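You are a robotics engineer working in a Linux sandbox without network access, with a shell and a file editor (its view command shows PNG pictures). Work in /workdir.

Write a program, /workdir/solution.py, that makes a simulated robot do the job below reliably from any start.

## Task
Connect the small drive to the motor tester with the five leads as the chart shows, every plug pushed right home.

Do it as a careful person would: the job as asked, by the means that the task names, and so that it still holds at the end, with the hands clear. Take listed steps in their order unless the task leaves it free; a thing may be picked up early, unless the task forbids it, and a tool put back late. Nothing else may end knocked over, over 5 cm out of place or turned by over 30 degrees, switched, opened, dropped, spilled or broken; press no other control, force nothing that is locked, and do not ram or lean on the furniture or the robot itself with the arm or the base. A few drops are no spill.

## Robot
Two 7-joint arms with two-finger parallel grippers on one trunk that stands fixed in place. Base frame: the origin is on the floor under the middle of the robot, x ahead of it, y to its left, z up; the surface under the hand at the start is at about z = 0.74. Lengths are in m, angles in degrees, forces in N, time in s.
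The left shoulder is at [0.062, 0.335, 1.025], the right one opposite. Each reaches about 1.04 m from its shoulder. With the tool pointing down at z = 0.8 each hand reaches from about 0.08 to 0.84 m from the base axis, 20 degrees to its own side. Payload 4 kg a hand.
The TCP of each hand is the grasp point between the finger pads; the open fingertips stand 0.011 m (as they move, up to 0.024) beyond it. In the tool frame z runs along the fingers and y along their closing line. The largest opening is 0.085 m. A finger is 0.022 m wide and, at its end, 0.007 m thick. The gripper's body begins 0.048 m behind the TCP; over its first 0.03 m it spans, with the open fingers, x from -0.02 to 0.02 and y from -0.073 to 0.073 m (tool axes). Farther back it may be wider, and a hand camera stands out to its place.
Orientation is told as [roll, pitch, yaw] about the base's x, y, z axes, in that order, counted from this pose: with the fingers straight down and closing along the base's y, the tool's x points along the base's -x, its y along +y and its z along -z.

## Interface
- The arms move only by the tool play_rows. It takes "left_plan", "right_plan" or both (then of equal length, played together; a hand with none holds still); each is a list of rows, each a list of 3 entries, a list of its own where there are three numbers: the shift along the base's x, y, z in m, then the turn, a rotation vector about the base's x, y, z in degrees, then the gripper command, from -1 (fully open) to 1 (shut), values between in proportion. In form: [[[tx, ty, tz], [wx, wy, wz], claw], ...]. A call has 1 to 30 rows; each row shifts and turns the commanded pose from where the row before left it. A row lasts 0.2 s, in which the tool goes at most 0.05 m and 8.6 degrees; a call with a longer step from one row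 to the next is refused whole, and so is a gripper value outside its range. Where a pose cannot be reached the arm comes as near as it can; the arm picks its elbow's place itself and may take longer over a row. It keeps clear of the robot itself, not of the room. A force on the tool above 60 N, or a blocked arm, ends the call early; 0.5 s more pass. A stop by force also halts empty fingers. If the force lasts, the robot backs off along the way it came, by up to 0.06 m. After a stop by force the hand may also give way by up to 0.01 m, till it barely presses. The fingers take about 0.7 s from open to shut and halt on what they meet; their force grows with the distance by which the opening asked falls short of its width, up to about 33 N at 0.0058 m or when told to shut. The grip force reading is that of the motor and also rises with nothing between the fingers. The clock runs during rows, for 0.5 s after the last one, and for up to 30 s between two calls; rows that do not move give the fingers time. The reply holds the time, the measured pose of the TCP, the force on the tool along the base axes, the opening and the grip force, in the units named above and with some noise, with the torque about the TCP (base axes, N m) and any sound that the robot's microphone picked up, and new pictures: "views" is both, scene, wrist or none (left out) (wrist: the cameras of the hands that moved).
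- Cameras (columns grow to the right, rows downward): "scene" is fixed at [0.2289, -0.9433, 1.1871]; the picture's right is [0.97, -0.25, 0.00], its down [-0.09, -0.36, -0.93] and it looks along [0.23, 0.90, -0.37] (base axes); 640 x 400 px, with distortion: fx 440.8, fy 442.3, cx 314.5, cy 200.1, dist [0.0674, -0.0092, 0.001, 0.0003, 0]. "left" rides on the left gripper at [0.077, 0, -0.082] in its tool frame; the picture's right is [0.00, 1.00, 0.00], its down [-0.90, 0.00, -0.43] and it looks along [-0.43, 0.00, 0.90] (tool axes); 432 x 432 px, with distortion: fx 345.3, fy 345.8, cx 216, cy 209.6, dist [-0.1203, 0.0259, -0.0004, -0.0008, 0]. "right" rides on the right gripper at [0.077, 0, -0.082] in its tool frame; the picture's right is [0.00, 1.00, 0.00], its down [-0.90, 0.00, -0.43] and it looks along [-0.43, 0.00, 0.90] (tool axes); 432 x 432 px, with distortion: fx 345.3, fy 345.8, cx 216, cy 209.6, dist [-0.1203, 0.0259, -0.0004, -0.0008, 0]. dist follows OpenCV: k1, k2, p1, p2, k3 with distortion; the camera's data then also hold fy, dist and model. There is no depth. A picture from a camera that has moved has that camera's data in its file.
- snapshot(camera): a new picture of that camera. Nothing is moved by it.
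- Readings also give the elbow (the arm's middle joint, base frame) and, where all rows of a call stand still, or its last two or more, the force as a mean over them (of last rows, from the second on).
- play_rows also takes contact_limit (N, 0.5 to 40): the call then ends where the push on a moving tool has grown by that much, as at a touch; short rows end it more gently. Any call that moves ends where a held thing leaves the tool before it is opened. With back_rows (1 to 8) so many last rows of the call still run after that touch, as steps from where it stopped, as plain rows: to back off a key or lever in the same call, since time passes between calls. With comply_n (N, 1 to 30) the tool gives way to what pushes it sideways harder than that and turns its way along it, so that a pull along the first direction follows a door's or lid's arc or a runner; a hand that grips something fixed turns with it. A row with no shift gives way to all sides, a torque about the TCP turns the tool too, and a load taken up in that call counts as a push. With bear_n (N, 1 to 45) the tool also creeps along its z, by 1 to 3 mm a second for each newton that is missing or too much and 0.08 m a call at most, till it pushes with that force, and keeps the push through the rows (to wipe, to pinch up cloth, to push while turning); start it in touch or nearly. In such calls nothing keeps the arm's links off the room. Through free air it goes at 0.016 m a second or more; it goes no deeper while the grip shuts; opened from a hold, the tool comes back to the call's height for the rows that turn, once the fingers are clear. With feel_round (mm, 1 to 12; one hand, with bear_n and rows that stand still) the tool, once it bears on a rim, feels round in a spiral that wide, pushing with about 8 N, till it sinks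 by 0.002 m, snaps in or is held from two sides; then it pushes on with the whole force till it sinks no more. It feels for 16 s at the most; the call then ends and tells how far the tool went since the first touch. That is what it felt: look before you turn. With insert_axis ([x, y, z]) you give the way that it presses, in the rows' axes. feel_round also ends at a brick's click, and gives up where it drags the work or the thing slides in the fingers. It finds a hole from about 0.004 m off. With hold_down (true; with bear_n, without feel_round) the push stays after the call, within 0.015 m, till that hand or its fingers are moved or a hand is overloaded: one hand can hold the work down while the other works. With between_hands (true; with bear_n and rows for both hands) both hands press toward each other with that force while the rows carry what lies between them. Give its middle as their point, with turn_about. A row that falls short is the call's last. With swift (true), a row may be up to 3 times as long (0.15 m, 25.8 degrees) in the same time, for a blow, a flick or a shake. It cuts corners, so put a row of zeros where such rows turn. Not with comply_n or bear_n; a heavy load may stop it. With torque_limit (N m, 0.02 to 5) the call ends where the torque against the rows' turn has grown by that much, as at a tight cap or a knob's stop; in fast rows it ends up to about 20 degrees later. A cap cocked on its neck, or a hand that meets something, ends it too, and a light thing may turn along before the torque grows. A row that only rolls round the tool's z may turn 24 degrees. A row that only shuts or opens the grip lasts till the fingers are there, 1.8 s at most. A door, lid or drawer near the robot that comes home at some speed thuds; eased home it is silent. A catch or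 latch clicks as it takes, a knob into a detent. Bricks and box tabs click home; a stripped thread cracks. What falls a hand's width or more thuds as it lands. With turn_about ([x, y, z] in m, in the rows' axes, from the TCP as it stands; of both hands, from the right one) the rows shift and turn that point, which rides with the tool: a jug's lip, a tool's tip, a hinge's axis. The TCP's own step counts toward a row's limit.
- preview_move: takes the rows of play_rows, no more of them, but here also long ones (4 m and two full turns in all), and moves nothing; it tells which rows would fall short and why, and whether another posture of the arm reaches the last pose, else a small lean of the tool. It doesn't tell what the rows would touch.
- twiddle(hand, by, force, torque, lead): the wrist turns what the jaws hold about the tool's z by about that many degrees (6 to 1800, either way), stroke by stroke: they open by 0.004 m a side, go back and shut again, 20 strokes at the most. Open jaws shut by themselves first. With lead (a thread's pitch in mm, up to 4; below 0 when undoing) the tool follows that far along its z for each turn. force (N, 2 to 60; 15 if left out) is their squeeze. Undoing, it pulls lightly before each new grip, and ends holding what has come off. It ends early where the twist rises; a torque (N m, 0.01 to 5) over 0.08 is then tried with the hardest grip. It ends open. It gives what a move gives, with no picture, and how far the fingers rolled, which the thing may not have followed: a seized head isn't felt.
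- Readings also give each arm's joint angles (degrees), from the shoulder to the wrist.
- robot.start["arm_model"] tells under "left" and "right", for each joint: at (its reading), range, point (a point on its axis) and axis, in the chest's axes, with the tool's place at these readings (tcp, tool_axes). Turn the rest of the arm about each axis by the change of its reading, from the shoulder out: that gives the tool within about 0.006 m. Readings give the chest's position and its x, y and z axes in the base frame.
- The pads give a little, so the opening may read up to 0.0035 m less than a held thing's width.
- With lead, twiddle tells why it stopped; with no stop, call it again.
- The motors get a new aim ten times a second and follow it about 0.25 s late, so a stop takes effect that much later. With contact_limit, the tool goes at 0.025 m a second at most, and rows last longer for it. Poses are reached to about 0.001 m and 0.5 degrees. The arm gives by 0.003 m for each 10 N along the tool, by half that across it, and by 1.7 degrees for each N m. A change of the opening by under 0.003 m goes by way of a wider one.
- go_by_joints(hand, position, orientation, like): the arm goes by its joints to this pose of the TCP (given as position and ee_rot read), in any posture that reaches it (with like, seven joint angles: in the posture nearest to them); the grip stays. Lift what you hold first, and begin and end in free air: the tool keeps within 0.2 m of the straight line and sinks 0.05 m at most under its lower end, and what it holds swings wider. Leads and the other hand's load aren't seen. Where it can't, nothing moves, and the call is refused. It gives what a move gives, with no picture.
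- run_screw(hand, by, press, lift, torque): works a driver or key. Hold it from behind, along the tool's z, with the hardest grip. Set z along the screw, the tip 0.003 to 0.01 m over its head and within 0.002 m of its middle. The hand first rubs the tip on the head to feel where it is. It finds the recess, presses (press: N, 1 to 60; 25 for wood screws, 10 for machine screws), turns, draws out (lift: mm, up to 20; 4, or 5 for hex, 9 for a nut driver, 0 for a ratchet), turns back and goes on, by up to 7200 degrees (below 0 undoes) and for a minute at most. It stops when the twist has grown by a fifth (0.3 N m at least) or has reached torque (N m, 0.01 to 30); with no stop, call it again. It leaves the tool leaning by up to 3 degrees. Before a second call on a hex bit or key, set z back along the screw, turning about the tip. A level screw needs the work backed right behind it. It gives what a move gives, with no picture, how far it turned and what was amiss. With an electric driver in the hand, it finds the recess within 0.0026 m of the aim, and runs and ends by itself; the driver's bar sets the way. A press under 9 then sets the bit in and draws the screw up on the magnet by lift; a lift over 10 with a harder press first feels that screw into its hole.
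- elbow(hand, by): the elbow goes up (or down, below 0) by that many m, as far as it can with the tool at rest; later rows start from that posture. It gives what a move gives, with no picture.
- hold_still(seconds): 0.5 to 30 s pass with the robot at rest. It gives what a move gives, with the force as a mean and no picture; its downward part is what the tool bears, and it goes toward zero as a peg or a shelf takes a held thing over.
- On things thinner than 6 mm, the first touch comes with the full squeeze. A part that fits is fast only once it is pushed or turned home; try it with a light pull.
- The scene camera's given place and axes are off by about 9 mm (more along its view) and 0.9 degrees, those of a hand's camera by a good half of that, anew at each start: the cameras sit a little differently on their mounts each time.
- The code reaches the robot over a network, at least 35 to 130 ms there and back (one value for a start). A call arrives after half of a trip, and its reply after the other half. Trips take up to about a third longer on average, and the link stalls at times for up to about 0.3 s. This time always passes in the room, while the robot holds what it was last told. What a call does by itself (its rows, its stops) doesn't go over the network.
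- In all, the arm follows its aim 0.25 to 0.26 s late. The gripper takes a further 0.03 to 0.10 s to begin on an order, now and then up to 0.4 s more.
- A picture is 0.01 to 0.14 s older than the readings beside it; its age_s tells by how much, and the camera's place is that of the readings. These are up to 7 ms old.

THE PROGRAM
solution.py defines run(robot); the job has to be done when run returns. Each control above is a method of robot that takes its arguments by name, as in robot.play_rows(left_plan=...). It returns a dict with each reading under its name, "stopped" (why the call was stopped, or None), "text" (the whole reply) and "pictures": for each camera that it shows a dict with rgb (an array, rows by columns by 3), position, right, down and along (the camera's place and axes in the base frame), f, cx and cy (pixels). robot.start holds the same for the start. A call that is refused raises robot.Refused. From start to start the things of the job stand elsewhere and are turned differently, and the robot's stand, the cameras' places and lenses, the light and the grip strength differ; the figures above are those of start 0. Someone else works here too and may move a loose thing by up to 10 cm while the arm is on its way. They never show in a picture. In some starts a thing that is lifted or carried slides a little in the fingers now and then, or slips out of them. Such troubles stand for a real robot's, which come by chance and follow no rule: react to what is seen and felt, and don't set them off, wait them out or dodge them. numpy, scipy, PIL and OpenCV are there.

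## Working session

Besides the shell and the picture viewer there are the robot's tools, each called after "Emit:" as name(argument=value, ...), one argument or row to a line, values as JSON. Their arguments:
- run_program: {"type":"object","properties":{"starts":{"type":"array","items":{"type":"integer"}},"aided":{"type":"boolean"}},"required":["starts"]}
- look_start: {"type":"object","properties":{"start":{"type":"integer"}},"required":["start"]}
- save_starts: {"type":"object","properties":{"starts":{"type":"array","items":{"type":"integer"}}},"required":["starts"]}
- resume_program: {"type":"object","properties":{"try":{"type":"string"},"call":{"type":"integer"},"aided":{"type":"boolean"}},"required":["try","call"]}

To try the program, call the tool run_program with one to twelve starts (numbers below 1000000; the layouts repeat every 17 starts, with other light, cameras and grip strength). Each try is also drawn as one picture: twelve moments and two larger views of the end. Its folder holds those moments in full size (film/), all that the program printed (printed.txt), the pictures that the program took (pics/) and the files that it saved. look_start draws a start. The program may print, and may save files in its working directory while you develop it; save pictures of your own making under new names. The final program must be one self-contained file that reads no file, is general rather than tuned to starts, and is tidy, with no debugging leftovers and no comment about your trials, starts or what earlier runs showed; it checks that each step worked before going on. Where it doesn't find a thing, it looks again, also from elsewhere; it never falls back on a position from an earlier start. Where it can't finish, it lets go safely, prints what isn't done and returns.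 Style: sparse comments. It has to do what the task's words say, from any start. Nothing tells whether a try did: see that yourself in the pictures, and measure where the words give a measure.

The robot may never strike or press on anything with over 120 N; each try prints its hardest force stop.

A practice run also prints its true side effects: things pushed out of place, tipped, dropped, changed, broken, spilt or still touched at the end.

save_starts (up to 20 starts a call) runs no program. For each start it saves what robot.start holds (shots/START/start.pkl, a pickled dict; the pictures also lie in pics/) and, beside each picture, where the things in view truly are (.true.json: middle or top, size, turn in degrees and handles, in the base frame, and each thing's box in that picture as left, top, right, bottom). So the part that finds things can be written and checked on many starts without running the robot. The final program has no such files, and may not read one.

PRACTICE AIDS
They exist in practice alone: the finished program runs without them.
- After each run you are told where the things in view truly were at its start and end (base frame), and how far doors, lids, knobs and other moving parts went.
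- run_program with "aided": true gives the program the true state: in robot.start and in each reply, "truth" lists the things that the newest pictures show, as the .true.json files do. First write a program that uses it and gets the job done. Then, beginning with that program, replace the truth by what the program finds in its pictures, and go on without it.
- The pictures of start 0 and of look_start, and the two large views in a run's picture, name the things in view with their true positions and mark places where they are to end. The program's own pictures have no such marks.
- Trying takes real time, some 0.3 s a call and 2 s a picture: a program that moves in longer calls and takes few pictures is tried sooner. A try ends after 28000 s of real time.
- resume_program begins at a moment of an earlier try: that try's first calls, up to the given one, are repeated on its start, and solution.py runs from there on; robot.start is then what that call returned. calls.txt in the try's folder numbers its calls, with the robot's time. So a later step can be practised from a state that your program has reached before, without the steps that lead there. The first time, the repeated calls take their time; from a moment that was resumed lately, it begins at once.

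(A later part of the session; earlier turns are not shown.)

Emit:
run_program(
  starts=[4012,4013,4015,4016,4018,4019,4020,4021,4024,4026,4027,4028],
  aided=true,
)

```text
start 4012: the program ran to its end; ended at 891 s after 342 calls; force stops 0; side effects: none; picture: runs/043_start4012/film.png
truly, at the start (base frame, m): blue lead middle [0.313, 0.021, 0.743]; blue plug middle [0.313, 0.303, 0.747], turned 0.0 degrees; blue plug middle [0.314, -0.261, 0.747], turned -180.0 degrees; white lead middle [0.408, -0.173, 0.743]; white plug middle [0.368, 0.104, 0.747], turned 9.0 degrees; white plug middle [0.456, -0.448, 0.747], turned -169.0 degrees; red lead middle [0.46, -0.193, 0.743]; red plug middle [0.42, 0.087, 0.747], turned 6.0 degrees; red plug middle [0.501, -0.472, 0.747], turned -173.0 degrees; green lead middle [0.427, -0.073, 0.743]; green plug middle [0.394, 0.206, 0.747], turned 4.0 degrees; green plug middle [0.495, -0.346, 0.748], turned -159.0 degrees; yellow lead middle [0.482, 0.014, 0.744]; yellow plug middle [0.511, 0.294, 0.747], turned -5.0 degrees; yellow plug middle [0.416, -0.258, 0.752], turned 156.0 degrees; wiring chart middle [0.843, -0.1, 0.963], turned -90.0 degrees
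truly, at the end (base frame, m): blue lead middle [0.409, -0.075, 0.766]; blue plug middle [0.546, 0.05, 0.796], turned -90.0 degrees; blue plug middle [0.546, -0.205, 0.796], turned -90.0 degrees; white lead middle [0.433, -0.156, 0.766]; white plug middle [0.543, -0.04, 0.795], turned -90.0 degrees; white plug middle [0.544, -0.34, 0.796], turned -90.0 degrees; red lead middle [0.436, -0.061, 0.767]; red plug middle [0.546, 0.14, 0.796], turned -90.0 degrees; red plug middle [0.546, -0.25, 0.796], turned -90.0 degrees; green lead middle [0.424, -0.06, 0.769]; green plug middle [0.546, 0.005, 0.796], turned -91.0 degrees; green plug middle [0.546, -0.16, 0.796], turned -89.0 degrees; yellow lead middle [0.441, -0.103, 0.764]; yellow plug middle [0.546, 0.095, 0.796], turned -90.0 degrees; yellow plug middle [0.546, -0.295, 0.796], turned -90.0 degrees
All five leads are connected as the chart shows, and every plug is home.

start 4013: the program ran to its end; ended at 776 s after 294 calls; force stops 0; side effects: none; picture: runs/043_start4013/film.png
truly, at the start (base frame, m): blue lead middle [0.322, -0.088, 0.743]; blue plug middle [0.31, 0.193, 0.747], turned 1.0 degrees; blue plug middle [0.338, -0.37, 0.747], turned -177.0 degrees; white lead middle [0.291, 0.027, 0.743]; white plug middle [0.303, 0.306, 0.747], turned -3.0 degrees; white plug middle [0.279, -0.252, 0.747], turned 178.0 degrees; red lead middle [0.468, 0.104, 0.743]; red plug middle [0.424, 0.382, 0.747], turned 4.0 degrees; red plug middle [0.516, -0.174, 0.747], turned -171.0 degrees; green lead middle [0.444, 0.007, 0.744]; green plug middle [0.505, 0.277, 0.747], turned -28.0 degrees; green plug middle [0.435, -0.275, 0.747], turned 179.0 degrees; yellow lead middle [0.523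, -0.069, 0.743]; yellow plug middle [0.517, 0.213, 0.747], turned 1.0 degrees; yellow plug middle [0.529, -0.35, 0.747], turned -179.0 degrees
truly, at the end (base frame, m): blue lead middle [0.408, 0.023, 0.768]; blue plug middle [0.546, 0.15, 0.796], turned -90.0 degrees; blue plug middle [0.546, -0.105, 0.796], turned -90.0 degrees; white lead middle [0.414, -0.087, 0.771]; white plug middle [0.543, 0.06, 0.796], turned -90.0 degrees; white plug middle [0.543, -0.24, 0.795], turned -91.0 degrees; red lead middle [0.441, 0.044, 0.767]; red plug middle [0.546, 0.24, 0.796], turned -90.0 degrees; red plug middle [0.546, -0.15, 0.796], turned -90.0 degrees; green lead middle [0.402, 0.027, 0.764]; green plug middle [0.546, 0.105, 0.796], turned -90.0 degrees; green plug middle [0.546, -0.06, 0.796], turned -90.0 degrees; yellow lead middle [0.442, 0.0, 0.765]; yellow plug middle [0.546, 0.195, 0.796], turned -90.0 degrees; yellow plug middle [0.546, -0.195, 0.796], turned -90.0 degrees
All five leads are connected as the chart shows, and every plug is home.

start 4015: the program ran to its end; ended at 830 s after 301 calls; force stops 0; side effects: none; picture: runs/043_start4015/film.png
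truly, at the start (base frame, m): blue lead middle [0.424, -0.189, 0.743]; blue plug middle [0.387, 0.091, 0.747], turned 8.0 degrees; blue plug middle [0.461, -0.469, 0.747], turned -172.0 degrees; white lead middle [0.434, -0.01, 0.744]; white plug middle [0.433, 0.27, 0.747], turned 1.0 degrees; white plug middle [0.415, -0.288, 0.748], turned 168.0 degrees; red lead middle [0.586, -0.214, 0.743]; red plug middle [0.637, 0.063, 0.747], turned -2.0 degrees; red plug middle [0.529, -0.489, 0.747], turned 170.0 degrees; green lead middle [0.573, 0.006, 0.744]; green plug middle [0.538, 0.284, 0.747], turned 8.0 degrees; green plug middle [0.643, -0.263, 0.747], turned -167.0 degrees; yellow lead middle [0.568, -0.005, 0.744]; yellow plug middle [0.597, 0.274, 0.747], turned -6.0 degrees; yellow plug middle [0.585, -0.283, 0.748], turned -170.0 degrees
truly, at the end (base frame, m): blue lead middle [0.508, -0.077, 0.769]; blue plug middle [0.646, 0.05, 0.796], turned -90.0 degrees; blue plug middle [0.646, -0.205, 0.796], turned -90.0 degrees; white lead middle [0.516, -0.188, 0.768]; white plug middle [0.643, -0.04, 0.796], turned -90.0 degrees; white plug middle [0.643, -0.34, 0.797], turned -90.0 degrees; red lead middle [0.542, -0.064, 0.769]; red plug middle [0.646, 0.14, 0.796], turned -90.0 degrees; red plug middle [0.646, -0.249, 0.796], turned -91.0 degrees; green lead middle [0.502, -0.066, 0.767]; green plug middle [0.646, 0.005, 0.796], turned -90.0 degrees; green plug middle [0.646, -0.16, 0.796], turned 50.0 degrees; yellow lead middle [0.538, -0.097, 0.774]; yellow plug middle [0.646, 0.095, 0.796], turned -90.0 degrees; yellow plug middle [0.646, -0.295, 0.796], turned -90.0 degrees
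All five leads are connected as the chart shows, and every plug is home.

start 4016: the program ran to its end; ended at 749 s after 285 calls; force stops 0; side effects: none; picture: runs/043_start4016/film.png
truly, at the start (base frame, m): blue lead middle [0.24, 0.005, 0.743]; blue plug middle [0.234, 0.286, 0.747], turned 1.0 degrees; blue plug middle [0.245, -0.277, 0.747], turned -179.0 degrees; white lead middle [0.31, 0.163, 0.743]; white plug middle [0.3, 0.442, 0.747], turned 2.0 degrees; white plug middle [0.32, -0.117, 0.747], turned -178.0 degrees; red lead middle [0.44, -0.052, 0.743]; red plug middle [0.465, 0.229, 0.747], turned -5.0 degrees; red plug middle [0.419, -0.332, 0.747], turned 176.0 degrees; green lead middle [0.449, -0.043, 0.744]; green plug middle [0.403, 0.235, 0.747], turned 7.0 degrees; green plug middle [0.49, -0.322, 0.747], turned -175.0 degrees; yellow lead middle [0.38, 0.089, 0.743]; yellow plug middle [0.389, 0.371, 0.747], turned -2.0 degrees; yellow plug middle [0.371, -0.192, 0.747], turned 178.0 degrees; wiring chart middle [0.793, 0.05, 0.963], turned -90.0 degrees
truly, at the end (base frame, m): blue lead middle [0.359, 0.073, 0.766]; blue plug middle [0.496, 0.2, 0.796], turned -90.0 degrees; blue plug middle [0.496, -0.055, 0.796], turned -91.0 degrees; white lead middle [0.372, -0.023, 0.768]; white plug middle [0.493, 0.11, 0.797], turned -90.0 degrees; white plug middle [0.493, -0.19, 0.796], turned -90.0 degrees; red lead middle [0.391, 0.097, 0.765]; red plug middle [0.496, 0.29, 0.796], turned -90.0 degrees; red plug middle [0.496, -0.1, 0.796], turned -90.0 degrees; green lead middle [0.381, 0.016, 0.767]; green plug middle [0.496, 0.155, 0.796], turned -90.0 degrees; green plug middle [0.496, -0.01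, 0.796], turned -90.0 degrees; yellow lead middle [0.39, 0.05, 0.767]; yellow plug middle [0.496, 0.245, 0.796], turned -90.0 degrees; yellow plug middle [0.496, -0.145, 0.796], turned -90.0 degrees
All five leads are connected as the chart shows, and every plug is home.

start 4018: the program ran to its end; ended at 773 s after 286 calls; force stops 0; side effects: none; picture: runs/043_start4018/film.png
truly, at the start (base frame, m): blue lead middle [0.334, 0.004, 0.743]; blue plug middle [0.322, 0.286, 0.747], turned 2.0 degrees; blue plug middle [0.346, -0.278, 0.747], turned -178.0 degrees; white lead middle [0.542, -0.092, 0.744]; white plug middle [0.585, 0.181, 0.747], turned 3.0 degrees; white plug middle [0.469, -0.36, 0.747], turned 169.0 degrees; red lead middle [0.514, 0.133, 0.746]; red plug middle [0.508, 0.412, 0.747], turned -5.0 degrees; red plug middle [0.574, -0.142, 0.748], turned -170.0 degrees; green lead middle [0.517, 0.081, 0.743]; green plug middle [0.584, 0.352, 0.747], turned -8.0 degrees; green plug middle [0.483, -0.191, 0.747], turned -170.0 degrees; yellow lead middle [0.52, 0.071, 0.747]; yellow plug middle [0.484, 0.35, 0.747], turned 5.0 degrees; yellow plug middle [0.554, -0.205, 0.748], turned 176.0 degrees
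truly, at the end (base frame, m): blue lead middle [0.458, 0.078, 0.77]; blue plug middle [0.596, 0.2, 0.796], turned -90.0 degrees; blue plug middle [0.596, -0.055, 0.796], turned -90.0 degrees; white lead middle [0.478, -0.048, 0.765]; white plug middle [0.593, 0.11, 0.796], turned -90.0 degrees; white plug middle [0.594, -0.19, 0.796], turned -90.0 degrees; red lead middle [0.494, 0.096, 0.767]; red plug middle [0.596, 0.29, 0.796], turned -90.0 degrees; red plug middle [0.596, -0.1, 0.796], turned -90.0 degrees; green lead middle [0.451, 0.071, 0.765]; green plug middle [0.596, 0.155, 0.796], turned -90.0 degrees; green plug middle [0.596, -0.01, 0.796], turned -90.0 degrees; yellow lead middle [0.491, 0.05, 0.766]; yellow plug middle [0.596, 0.245, 0.796], turned -90.0 degrees; yellow plug middle [0.596, -0.145, 0.796], turned -91.0 degrees
All five leads are connected as the chart shows, and every plug is home.

start 4019: the program ran to its end; ended at 770 s after 292 calls; force stops 0; side effects: none; picture: runs/043_start4019/film.png
truly, at the start (base frame, m): blue lead middle [0.402, -0.092, 0.743]; blue plug middle [0.404, 0.19, 0.747], turned 0.0 degrees; blue plug middle [0.399, -0.374, 0.747], turned 180.0 degrees; white lead middle [0.381, 0.002, 0.743]; white plug middle [0.375, 0.281, 0.747], turned 1.0 degrees; white plug middle [0.386, -0.278, 0.747], turned -179.0 degrees; red lead middle [0.584, 0.013, 0.743]; red plug middle [0.557, 0.294, 0.747], turned 6.0 degrees; red plug middle [0.611, -0.268, 0.747], turned -174.0 degrees; green lead middle [0.623, -0.16, 0.743]; green plug middle [0.622, 0.122, 0.747], turned 0.0 degrees; green plug middle [0.625, -0.442, 0.747], turned -180.0 degrees; yellow lead middle [0.64, -0.069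, 0.743]; yellow plug middle [0.63, 0.213, 0.747], turned 2.0 degrees; yellow plug middle [0.65, -0.351, 0.747], turned -178.0 degrees
truly, at the end (base frame, m): blue lead middle [0.508, -0.077, 0.77]; blue plug middle [0.646, 0.05, 0.796], turned -90.0 degrees; blue plug middle [0.646, -0.205, 0.796], turned -90.0 degrees; white lead middle [0.514, -0.186, 0.774]; white plug middle [0.644, -0.04, 0.796], turned -90.0 degrees; white plug middle [0.644, -0.34, 0.796], turned -90.0 degrees; red lead middle [0.541, -0.055, 0.767]; red plug middle [0.646, 0.14, 0.796], turned -90.0 degrees; red plug middle [0.646, -0.25, 0.796], turned -90.0 degrees; green lead middle [0.502, -0.082, 0.765]; green plug middle [0.646, 0.005, 0.796], turned -90.0 degrees; green plug middle [0.646, -0.16, 0.796], turned -90.0 degrees; yellow lead middle [0.542, -0.1, 0.765]; yellow plug middle [0.646, 0.095, 0.796], turned -90.0 degrees; yellow plug middle [0.646, -0.295, 0.796], turned -90.0 degrees
All five leads are connected as the chart shows, and every plug is home.

start 4020: the program ran to its end; ended at 736 s after 279 calls; force stops 0; side effects: none; picture: runs/043_start4020/film.png
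truly, at the start (base frame, m): blue lead middle [0.403, 0.049, 0.743]; blue plug middle [0.403, 0.331, 0.747], turned 0.0 degrees; blue plug middle [0.403, -0.233, 0.747], turned 180.0 degrees; white lead middle [0.445, -0.077, 0.743]; white plug middle [0.443, 0.203, 0.747], turned 0.0 degrees; white plug middle [0.447, -0.356, 0.747], turned -180.0 degrees; red lead middle [0.498, 0.036, 0.743]; red plug middle [0.51, 0.317, 0.747], turned -2.0 degrees; red plug middle [0.488, -0.246, 0.747], turned 178.0 degrees; green lead middle [0.621, 0.053, 0.744]; green plug middle [0.629, 0.332, 0.747], turned -13.0 degrees; green plug middle [0.625, -0.228, 0.747], turned 177.0 degrees; yellow lead middle [0.632, 0.127, 0.745]; yellow plug middle [0.702, 0.399, 0.747], turned -24.0 degrees; yellow plug middle [0.58, -0.148, 0.748], turned 164.0 degrees
truly, at the end (base frame, m): blue lead middle [0.509, 0.03, 0.768]; blue plug middle [0.646, 0.15, 0.796], turned -90.0 degrees; blue plug middle [0.646, -0.105, 0.796], turned -90.0 degrees; white lead middle [0.517, -0.088, 0.764]; white plug middle [0.643, 0.06, 0.796], turned -90.0 degrees; white plug middle [0.643, -0.24, 0.796], turned -90.0 degrees; red lead middle [0.54, 0.044, 0.767]; red plug middle [0.646, 0.24, 0.796], turned -90.0 degrees; red plug middle [0.646, -0.15, 0.796], turned -90.0 degrees; green lead middle [0.542, 0.061, 0.767]; green plug middle [0.646, 0.105, 0.796], turned -69.0 degrees; green plug middle [0.646, -0.06, 0.796], turned -90.0 degrees; yellow lead middle [0.547, 0.015, 0.77]; yellow plug middle [0.646, 0.195, 0.796], turned -90.0 degrees; yellow plug middle [0.646, -0.195, 0.796], turned 90.0 degrees
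All five leads are connected as the chart shows, and every plug is home.

start 4021: the program ran to its end; ended at 749 s after 271 calls; force stops 0; side effects: none; picture: runs/043_start4021/film.png
truly, at the start (base frame, m): blue lead middle [0.351, -0.096, 0.743]; blue plug middle [0.353, 0.186, 0.747], turned 0.0 degrees; blue plug middle [0.35, -0.378, 0.747], turned 180.0 degrees; white lead middle [0.407, -0.143, 0.743]; white plug middle [0.402, 0.137, 0.747], turned 1.0 degrees; white plug middle [0.412, -0.422, 0.747], turned -179.0 degrees; red lead middle [0.452, -0.037, 0.743]; red plug middle [0.482, 0.244, 0.747], turned -6.0 degrees; red plug middle [0.424, -0.317, 0.747], turned 174.0 degrees; green lead middle [0.49, -0.186, 0.743]; green plug middle [0.49, 0.096, 0.747], turned 0.0 degrees; green plug middle [0.489, -0.468, 0.747], turned 180.0 degrees; yellow lead middle [0.593, -0.113, 0.743]; yellow plug middle [0.587, 0.169, 0.747], turned 1.0 degrees; yellow plug middle [0.598, -0.395, 0.747], turned -179.0 degrees
truly, at the end (base frame, m): blue lead middle [0.458, -0.123, 0.77]; blue plug middle [0.596, 0.0, 0.796], turned -90.0 degrees; blue plug middle [0.596, -0.255, 0.796], turned -90.0 degrees; white lead middle [0.464, -0.236, 0.774]; white plug middle [0.593, -0.09, 0.796], turned -90.0 degrees; white plug middle [0.593, -0.39, 0.797], turned -91.0 degrees; red lead middle [0.491, -0.105, 0.766]; red plug middle [0.596, 0.09, 0.796], turned -90.0 degrees; red plug middle [0.596, -0.3, 0.796], turned -90.0 degrees; green lead middle [0.457, -0.152, 0.767]; green plug middle [0.596, -0.045, 0.796], turned 142.0 degrees; green plug middle [0.596, -0.21, 0.796], turned -90.0 degrees; yellow lead middle [0.493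, -0.144, 0.767]; yellow plug middle [0.596, 0.045, 0.796], turned -90.0 degrees; yellow plug middle [0.596, -0.345, 0.796], turned -69.0 degrees
All five leads are connected as the chart shows, and every plug is home.

start 4024: the program ran to its end; ended at 695 s after 265 calls; force stops 0; side effects: none; picture: runs/043_start4024/film.png
truly, at the start (base frame, m): blue lead middle [0.321, -0.05, 0.743]; blue plug middle [0.324, 0.232, 0.747], turned -1.0 degrees; blue plug middle [0.318, -0.332, 0.747], turned 179.0 degrees; white lead middle [0.344, -0.131, 0.743]; white plug middle [0.352, 0.148, 0.747], turned -2.0 degrees; white plug middle [0.336, -0.41, 0.747], turned 178.0 degrees; red lead middle [0.392, 0.051, 0.743]; red plug middle [0.392, 0.333, 0.747], turned 0.0 degrees; red plug middle [0.393, -0.231, 0.747], turned -180.0 degrees; green lead middle [0.487, -0.063, 0.743]; green plug middle [0.443, 0.214, 0.747], turned 10.0 degrees; green plug middle [0.546, -0.337, 0.747], turned -173.0 degrees; yellow lead middle [0.536, 0.054, 0.744]; yellow plug middle [0.59, 0.331, 0.747], turned -12.0 degrees; yellow plug middle [0.462, -0.217, 0.748], turned 160.0 degrees; wiring chart middle [0.843, -0.05, 0.963], turned -90.0 degrees
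truly, at the end (base frame, m): blue lead middle [0.407, -0.028, 0.771]; blue plug middle [0.546, 0.1, 0.796], turned -90.0 degrees; blue plug middle [0.546, -0.155, 0.796], turned -90.0 degrees; white lead middle [0.415, -0.137, 0.77]; white plug middle [0.543, 0.01, 0.796], turned -90.0 degrees; white plug middle [0.543, -0.29, 0.796], turned -90.0 degrees; red lead middle [0.441, -0.003, 0.766]; red plug middle [0.546, 0.19, 0.796], turned -90.0 degrees; red plug middle [0.546, -0.2, 0.796], turned -90.0 degrees; green lead middle [0.406, -0.028, 0.767]; green plug middle [0.546, 0.055, 0.796], turned 90.0 degrees; green plug middle [0.546, -0.11, 0.796], turned -90.0 degrees; yellow lead middle [0.449, -0.045, 0.767]; yellow plug middle [0.546, 0.145, 0.796], turned -90.0 degrees; yellow plug middle [0.546, -0.245, 0.796], turned 90.0 degrees
All five leads are connected as the chart shows, and every plug is home.

start 4026: the program ran to its end; ended at 924 s after 363 calls; force stops 0; side effects: none; picture: runs/043_start4026/film.png
truly, at the start (base frame, m): blue lead middle [0.284, 0.023, 0.743]; blue plug middle [0.27, 0.304, 0.747], turned 3.0 degrees; blue plug middle [0.298, -0.259, 0.747], turned -177.0 degrees; white lead middle [0.424, -0.055, 0.744]; white plug middle [0.469, 0.22, 0.748], turned -15.0 degrees; white plug middle [0.387, -0.332, 0.747], turned 172.0 degrees; red lead middle [0.39, 0.107, 0.743]; red plug middle [0.392, 0.389, 0.747], turned 0.0 degrees; red plug middle [0.388, -0.175, 0.747], turned 180.0 degrees; green lead middle [0.545, -0.118, 0.743]; green plug middle [0.548, 0.164, 0.747], turned -1.0 degrees; green plug middle [0.542, -0.4, 0.747], turned 179.0 degrees; yellow lead middle [0.458, 0.02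, 0.743]; yellow plug middle [0.451, 0.301, 0.747], turned -6.0 degrees; yellow plug middle [0.466, -0.262, 0.747], turned -179.0 degrees; wiring chart middle [0.843, 0.0, 0.963], turned -90.0 degrees
truly, at the end (base frame, m): blue lead middle [0.409, 0.027, 0.768]; blue plug middle [0.546, 0.15, 0.796], turned -90.0 degrees; blue plug middle [0.546, -0.105, 0.796], turned -90.0 degrees; white lead middle [0.463, -0.115, 0.813]; white plug middle [0.543, 0.06, 0.796], turned -90.0 degrees; white plug middle [0.543, -0.24, 0.796], turned -90.0 degrees; red lead middle [0.438, 0.045, 0.773]; red plug middle [0.546, 0.24, 0.796], turned -90.0 degrees; red plug middle [0.546, -0.15, 0.796], turned -90.0 degrees; green lead middle [0.433, -0.02, 0.761]; green plug middle [0.546, 0.105, 0.796], turned 65.0 degrees; green plug middle [0.546, -0.06, 0.796], turned -90.0 degrees; yellow lead middle [0.438, 0.001, 0.772]; yellow plug middle [0.546, 0.195, 0.796], turned -90.0 degrees; yellow plug middle [0.546, -0.195, 0.796], turned -90.0 degrees
All five leads are connected as the chart shows, and every plug is home.

start 4027: the program ran to its end; ended at 741 s after 299 calls; force stops 0; side effects: none; picture: runs/043_start4027/film.png
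truly, at the start (base frame, m): blue lead middle [0.474, -0.011, 0.744]; blue plug middle [0.426, 0.266, 0.747], turned 10.0 degrees; blue plug middle [0.519, -0.289, 0.748], turned -175.0 degrees; white lead middle [0.54, -0.066, 0.743]; white plug middle [0.596, 0.206, 0.747], turned -10.0 degrees; white plug middle [0.47, -0.335, 0.747], turned 168.0 degrees; red lead middle [0.505, -0.009, 0.745]; red plug middle [0.487, 0.271, 0.747], turned 4.0 degrees; red plug middle [0.562, -0.283, 0.747], turned -159.0 degrees; green lead middle [0.556, -0.112, 0.75]; green plug middle [0.566, 0.158, 0.748], turned 14.0 degrees; green plug middle [0.551, -0.377, 0.749], turned -151.0 degrees; yellow lead middle [0.637, -0.063, 0.743]; yellow plug middle [0.64, 0.219, 0.747], turned -1.0 degrees; yellow plug middle [0.633, -0.345, 0.747], turned 179.0 degrees
truly, at the end (base frame, m): blue lead middle [0.509, -0.077, 0.765]; blue plug middle [0.646, 0.05, 0.796], turned -90.0 degrees; blue plug middle [0.646, -0.205, 0.796], turned -89.0 degrees; white lead middle [0.515, -0.183, 0.77]; white plug middle [0.643, -0.04, 0.796], turned -90.0 degrees; white plug middle [0.643, -0.34, 0.796], turned -90.0 degrees; red lead middle [0.54, -0.056, 0.767]; red plug middle [0.646, 0.14, 0.796], turned -63.0 degrees; red plug middle [0.646, -0.25, 0.796], turned -90.0 degrees; green lead middle [0.503, -0.079, 0.767]; green plug middle [0.646, 0.005, 0.796], turned -90.0 degrees; green plug middle [0.646, -0.16, 0.796], turned -90.0 degrees; yellow lead middle [0.541, -0.1, 0.764]; yellow plug middle [0.646, 0.095, 0.796], turned -90.0 degrees; yellow plug middle [0.646, -0.295, 0.796], turned -90.0 degrees
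All five leads are connected as the chart shows, and every plug is home.

start 4028: the program ran to its end; ended at 722 s after 273 calls; force stops 0; side effects: none; picture: runs/043_start4028/film.png
truly, at the start (base frame, m): blue lead middle [0.391, 0.088, 0.743]; blue plug middle [0.439, 0.366, 0.747], turned -10.0 degrees; blue plug middle [0.343, -0.19, 0.747], turned 170.0 degrees; white lead middle [0.484, 0.1, 0.743]; white plug middle [0.492, 0.372, 0.747], turned 15.0 degrees; white plug middle [0.468, -0.17, 0.747], turned -165.0 degrees; red lead middle [0.511, -0.105, 0.743]; red plug middle [0.592, 0.165, 0.747], turned -16.0 degrees; red plug middle [0.448, -0.379, 0.747], turned 173.0 degrees; green lead middle [0.472, -0.049, 0.746]; green plug middle [0.465, 0.232, 0.747], turned -7.0 degrees; green plug middle [0.501, -0.329, 0.747], turned -178.0 degrees; yellow lead middle [0.556, 0.079, 0.745]; yellow plug middle [0.593, 0.359, 0.747], turned -7.0 degrees; yellow plug middle [0.516, -0.2, 0.747], turned 172.0 degrees
truly, at the end (base frame, m): blue lead middle [0.457, 0.029, 0.77]; blue plug middle [0.596, 0.15, 0.796], turned -90.0 degrees; blue plug middle [0.596, -0.105, 0.796], turned -90.0 degrees; white lead middle [0.465, -0.086, 0.771]; white plug middle [0.593, 0.06, 0.796], turned -90.0 degrees; white plug middle [0.593, -0.24, 0.796], turned -90.0 degrees; red lead middle [0.491, 0.043, 0.768]; red plug middle [0.596, 0.24, 0.796], turned -90.0 degrees; red plug middle [0.596, -0.15, 0.796], turned -90.0 degrees; green lead middle [0.452, 0.011, 0.765]; green plug middle [0.596, 0.105, 0.796], turned -90.0 degrees; green plug middle [0.596, -0.06, 0.796], turned -90.0 degrees; yellow lead middle [0.492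, 0.0, 0.765]; yellow plug middle [0.596, 0.195, 0.796], turned -90.0 degrees; yellow plug middle [0.596, -0.195, 0.796], turned -90.0 degrees
All five leads are connected as the chart shows, and every plug is home.
```

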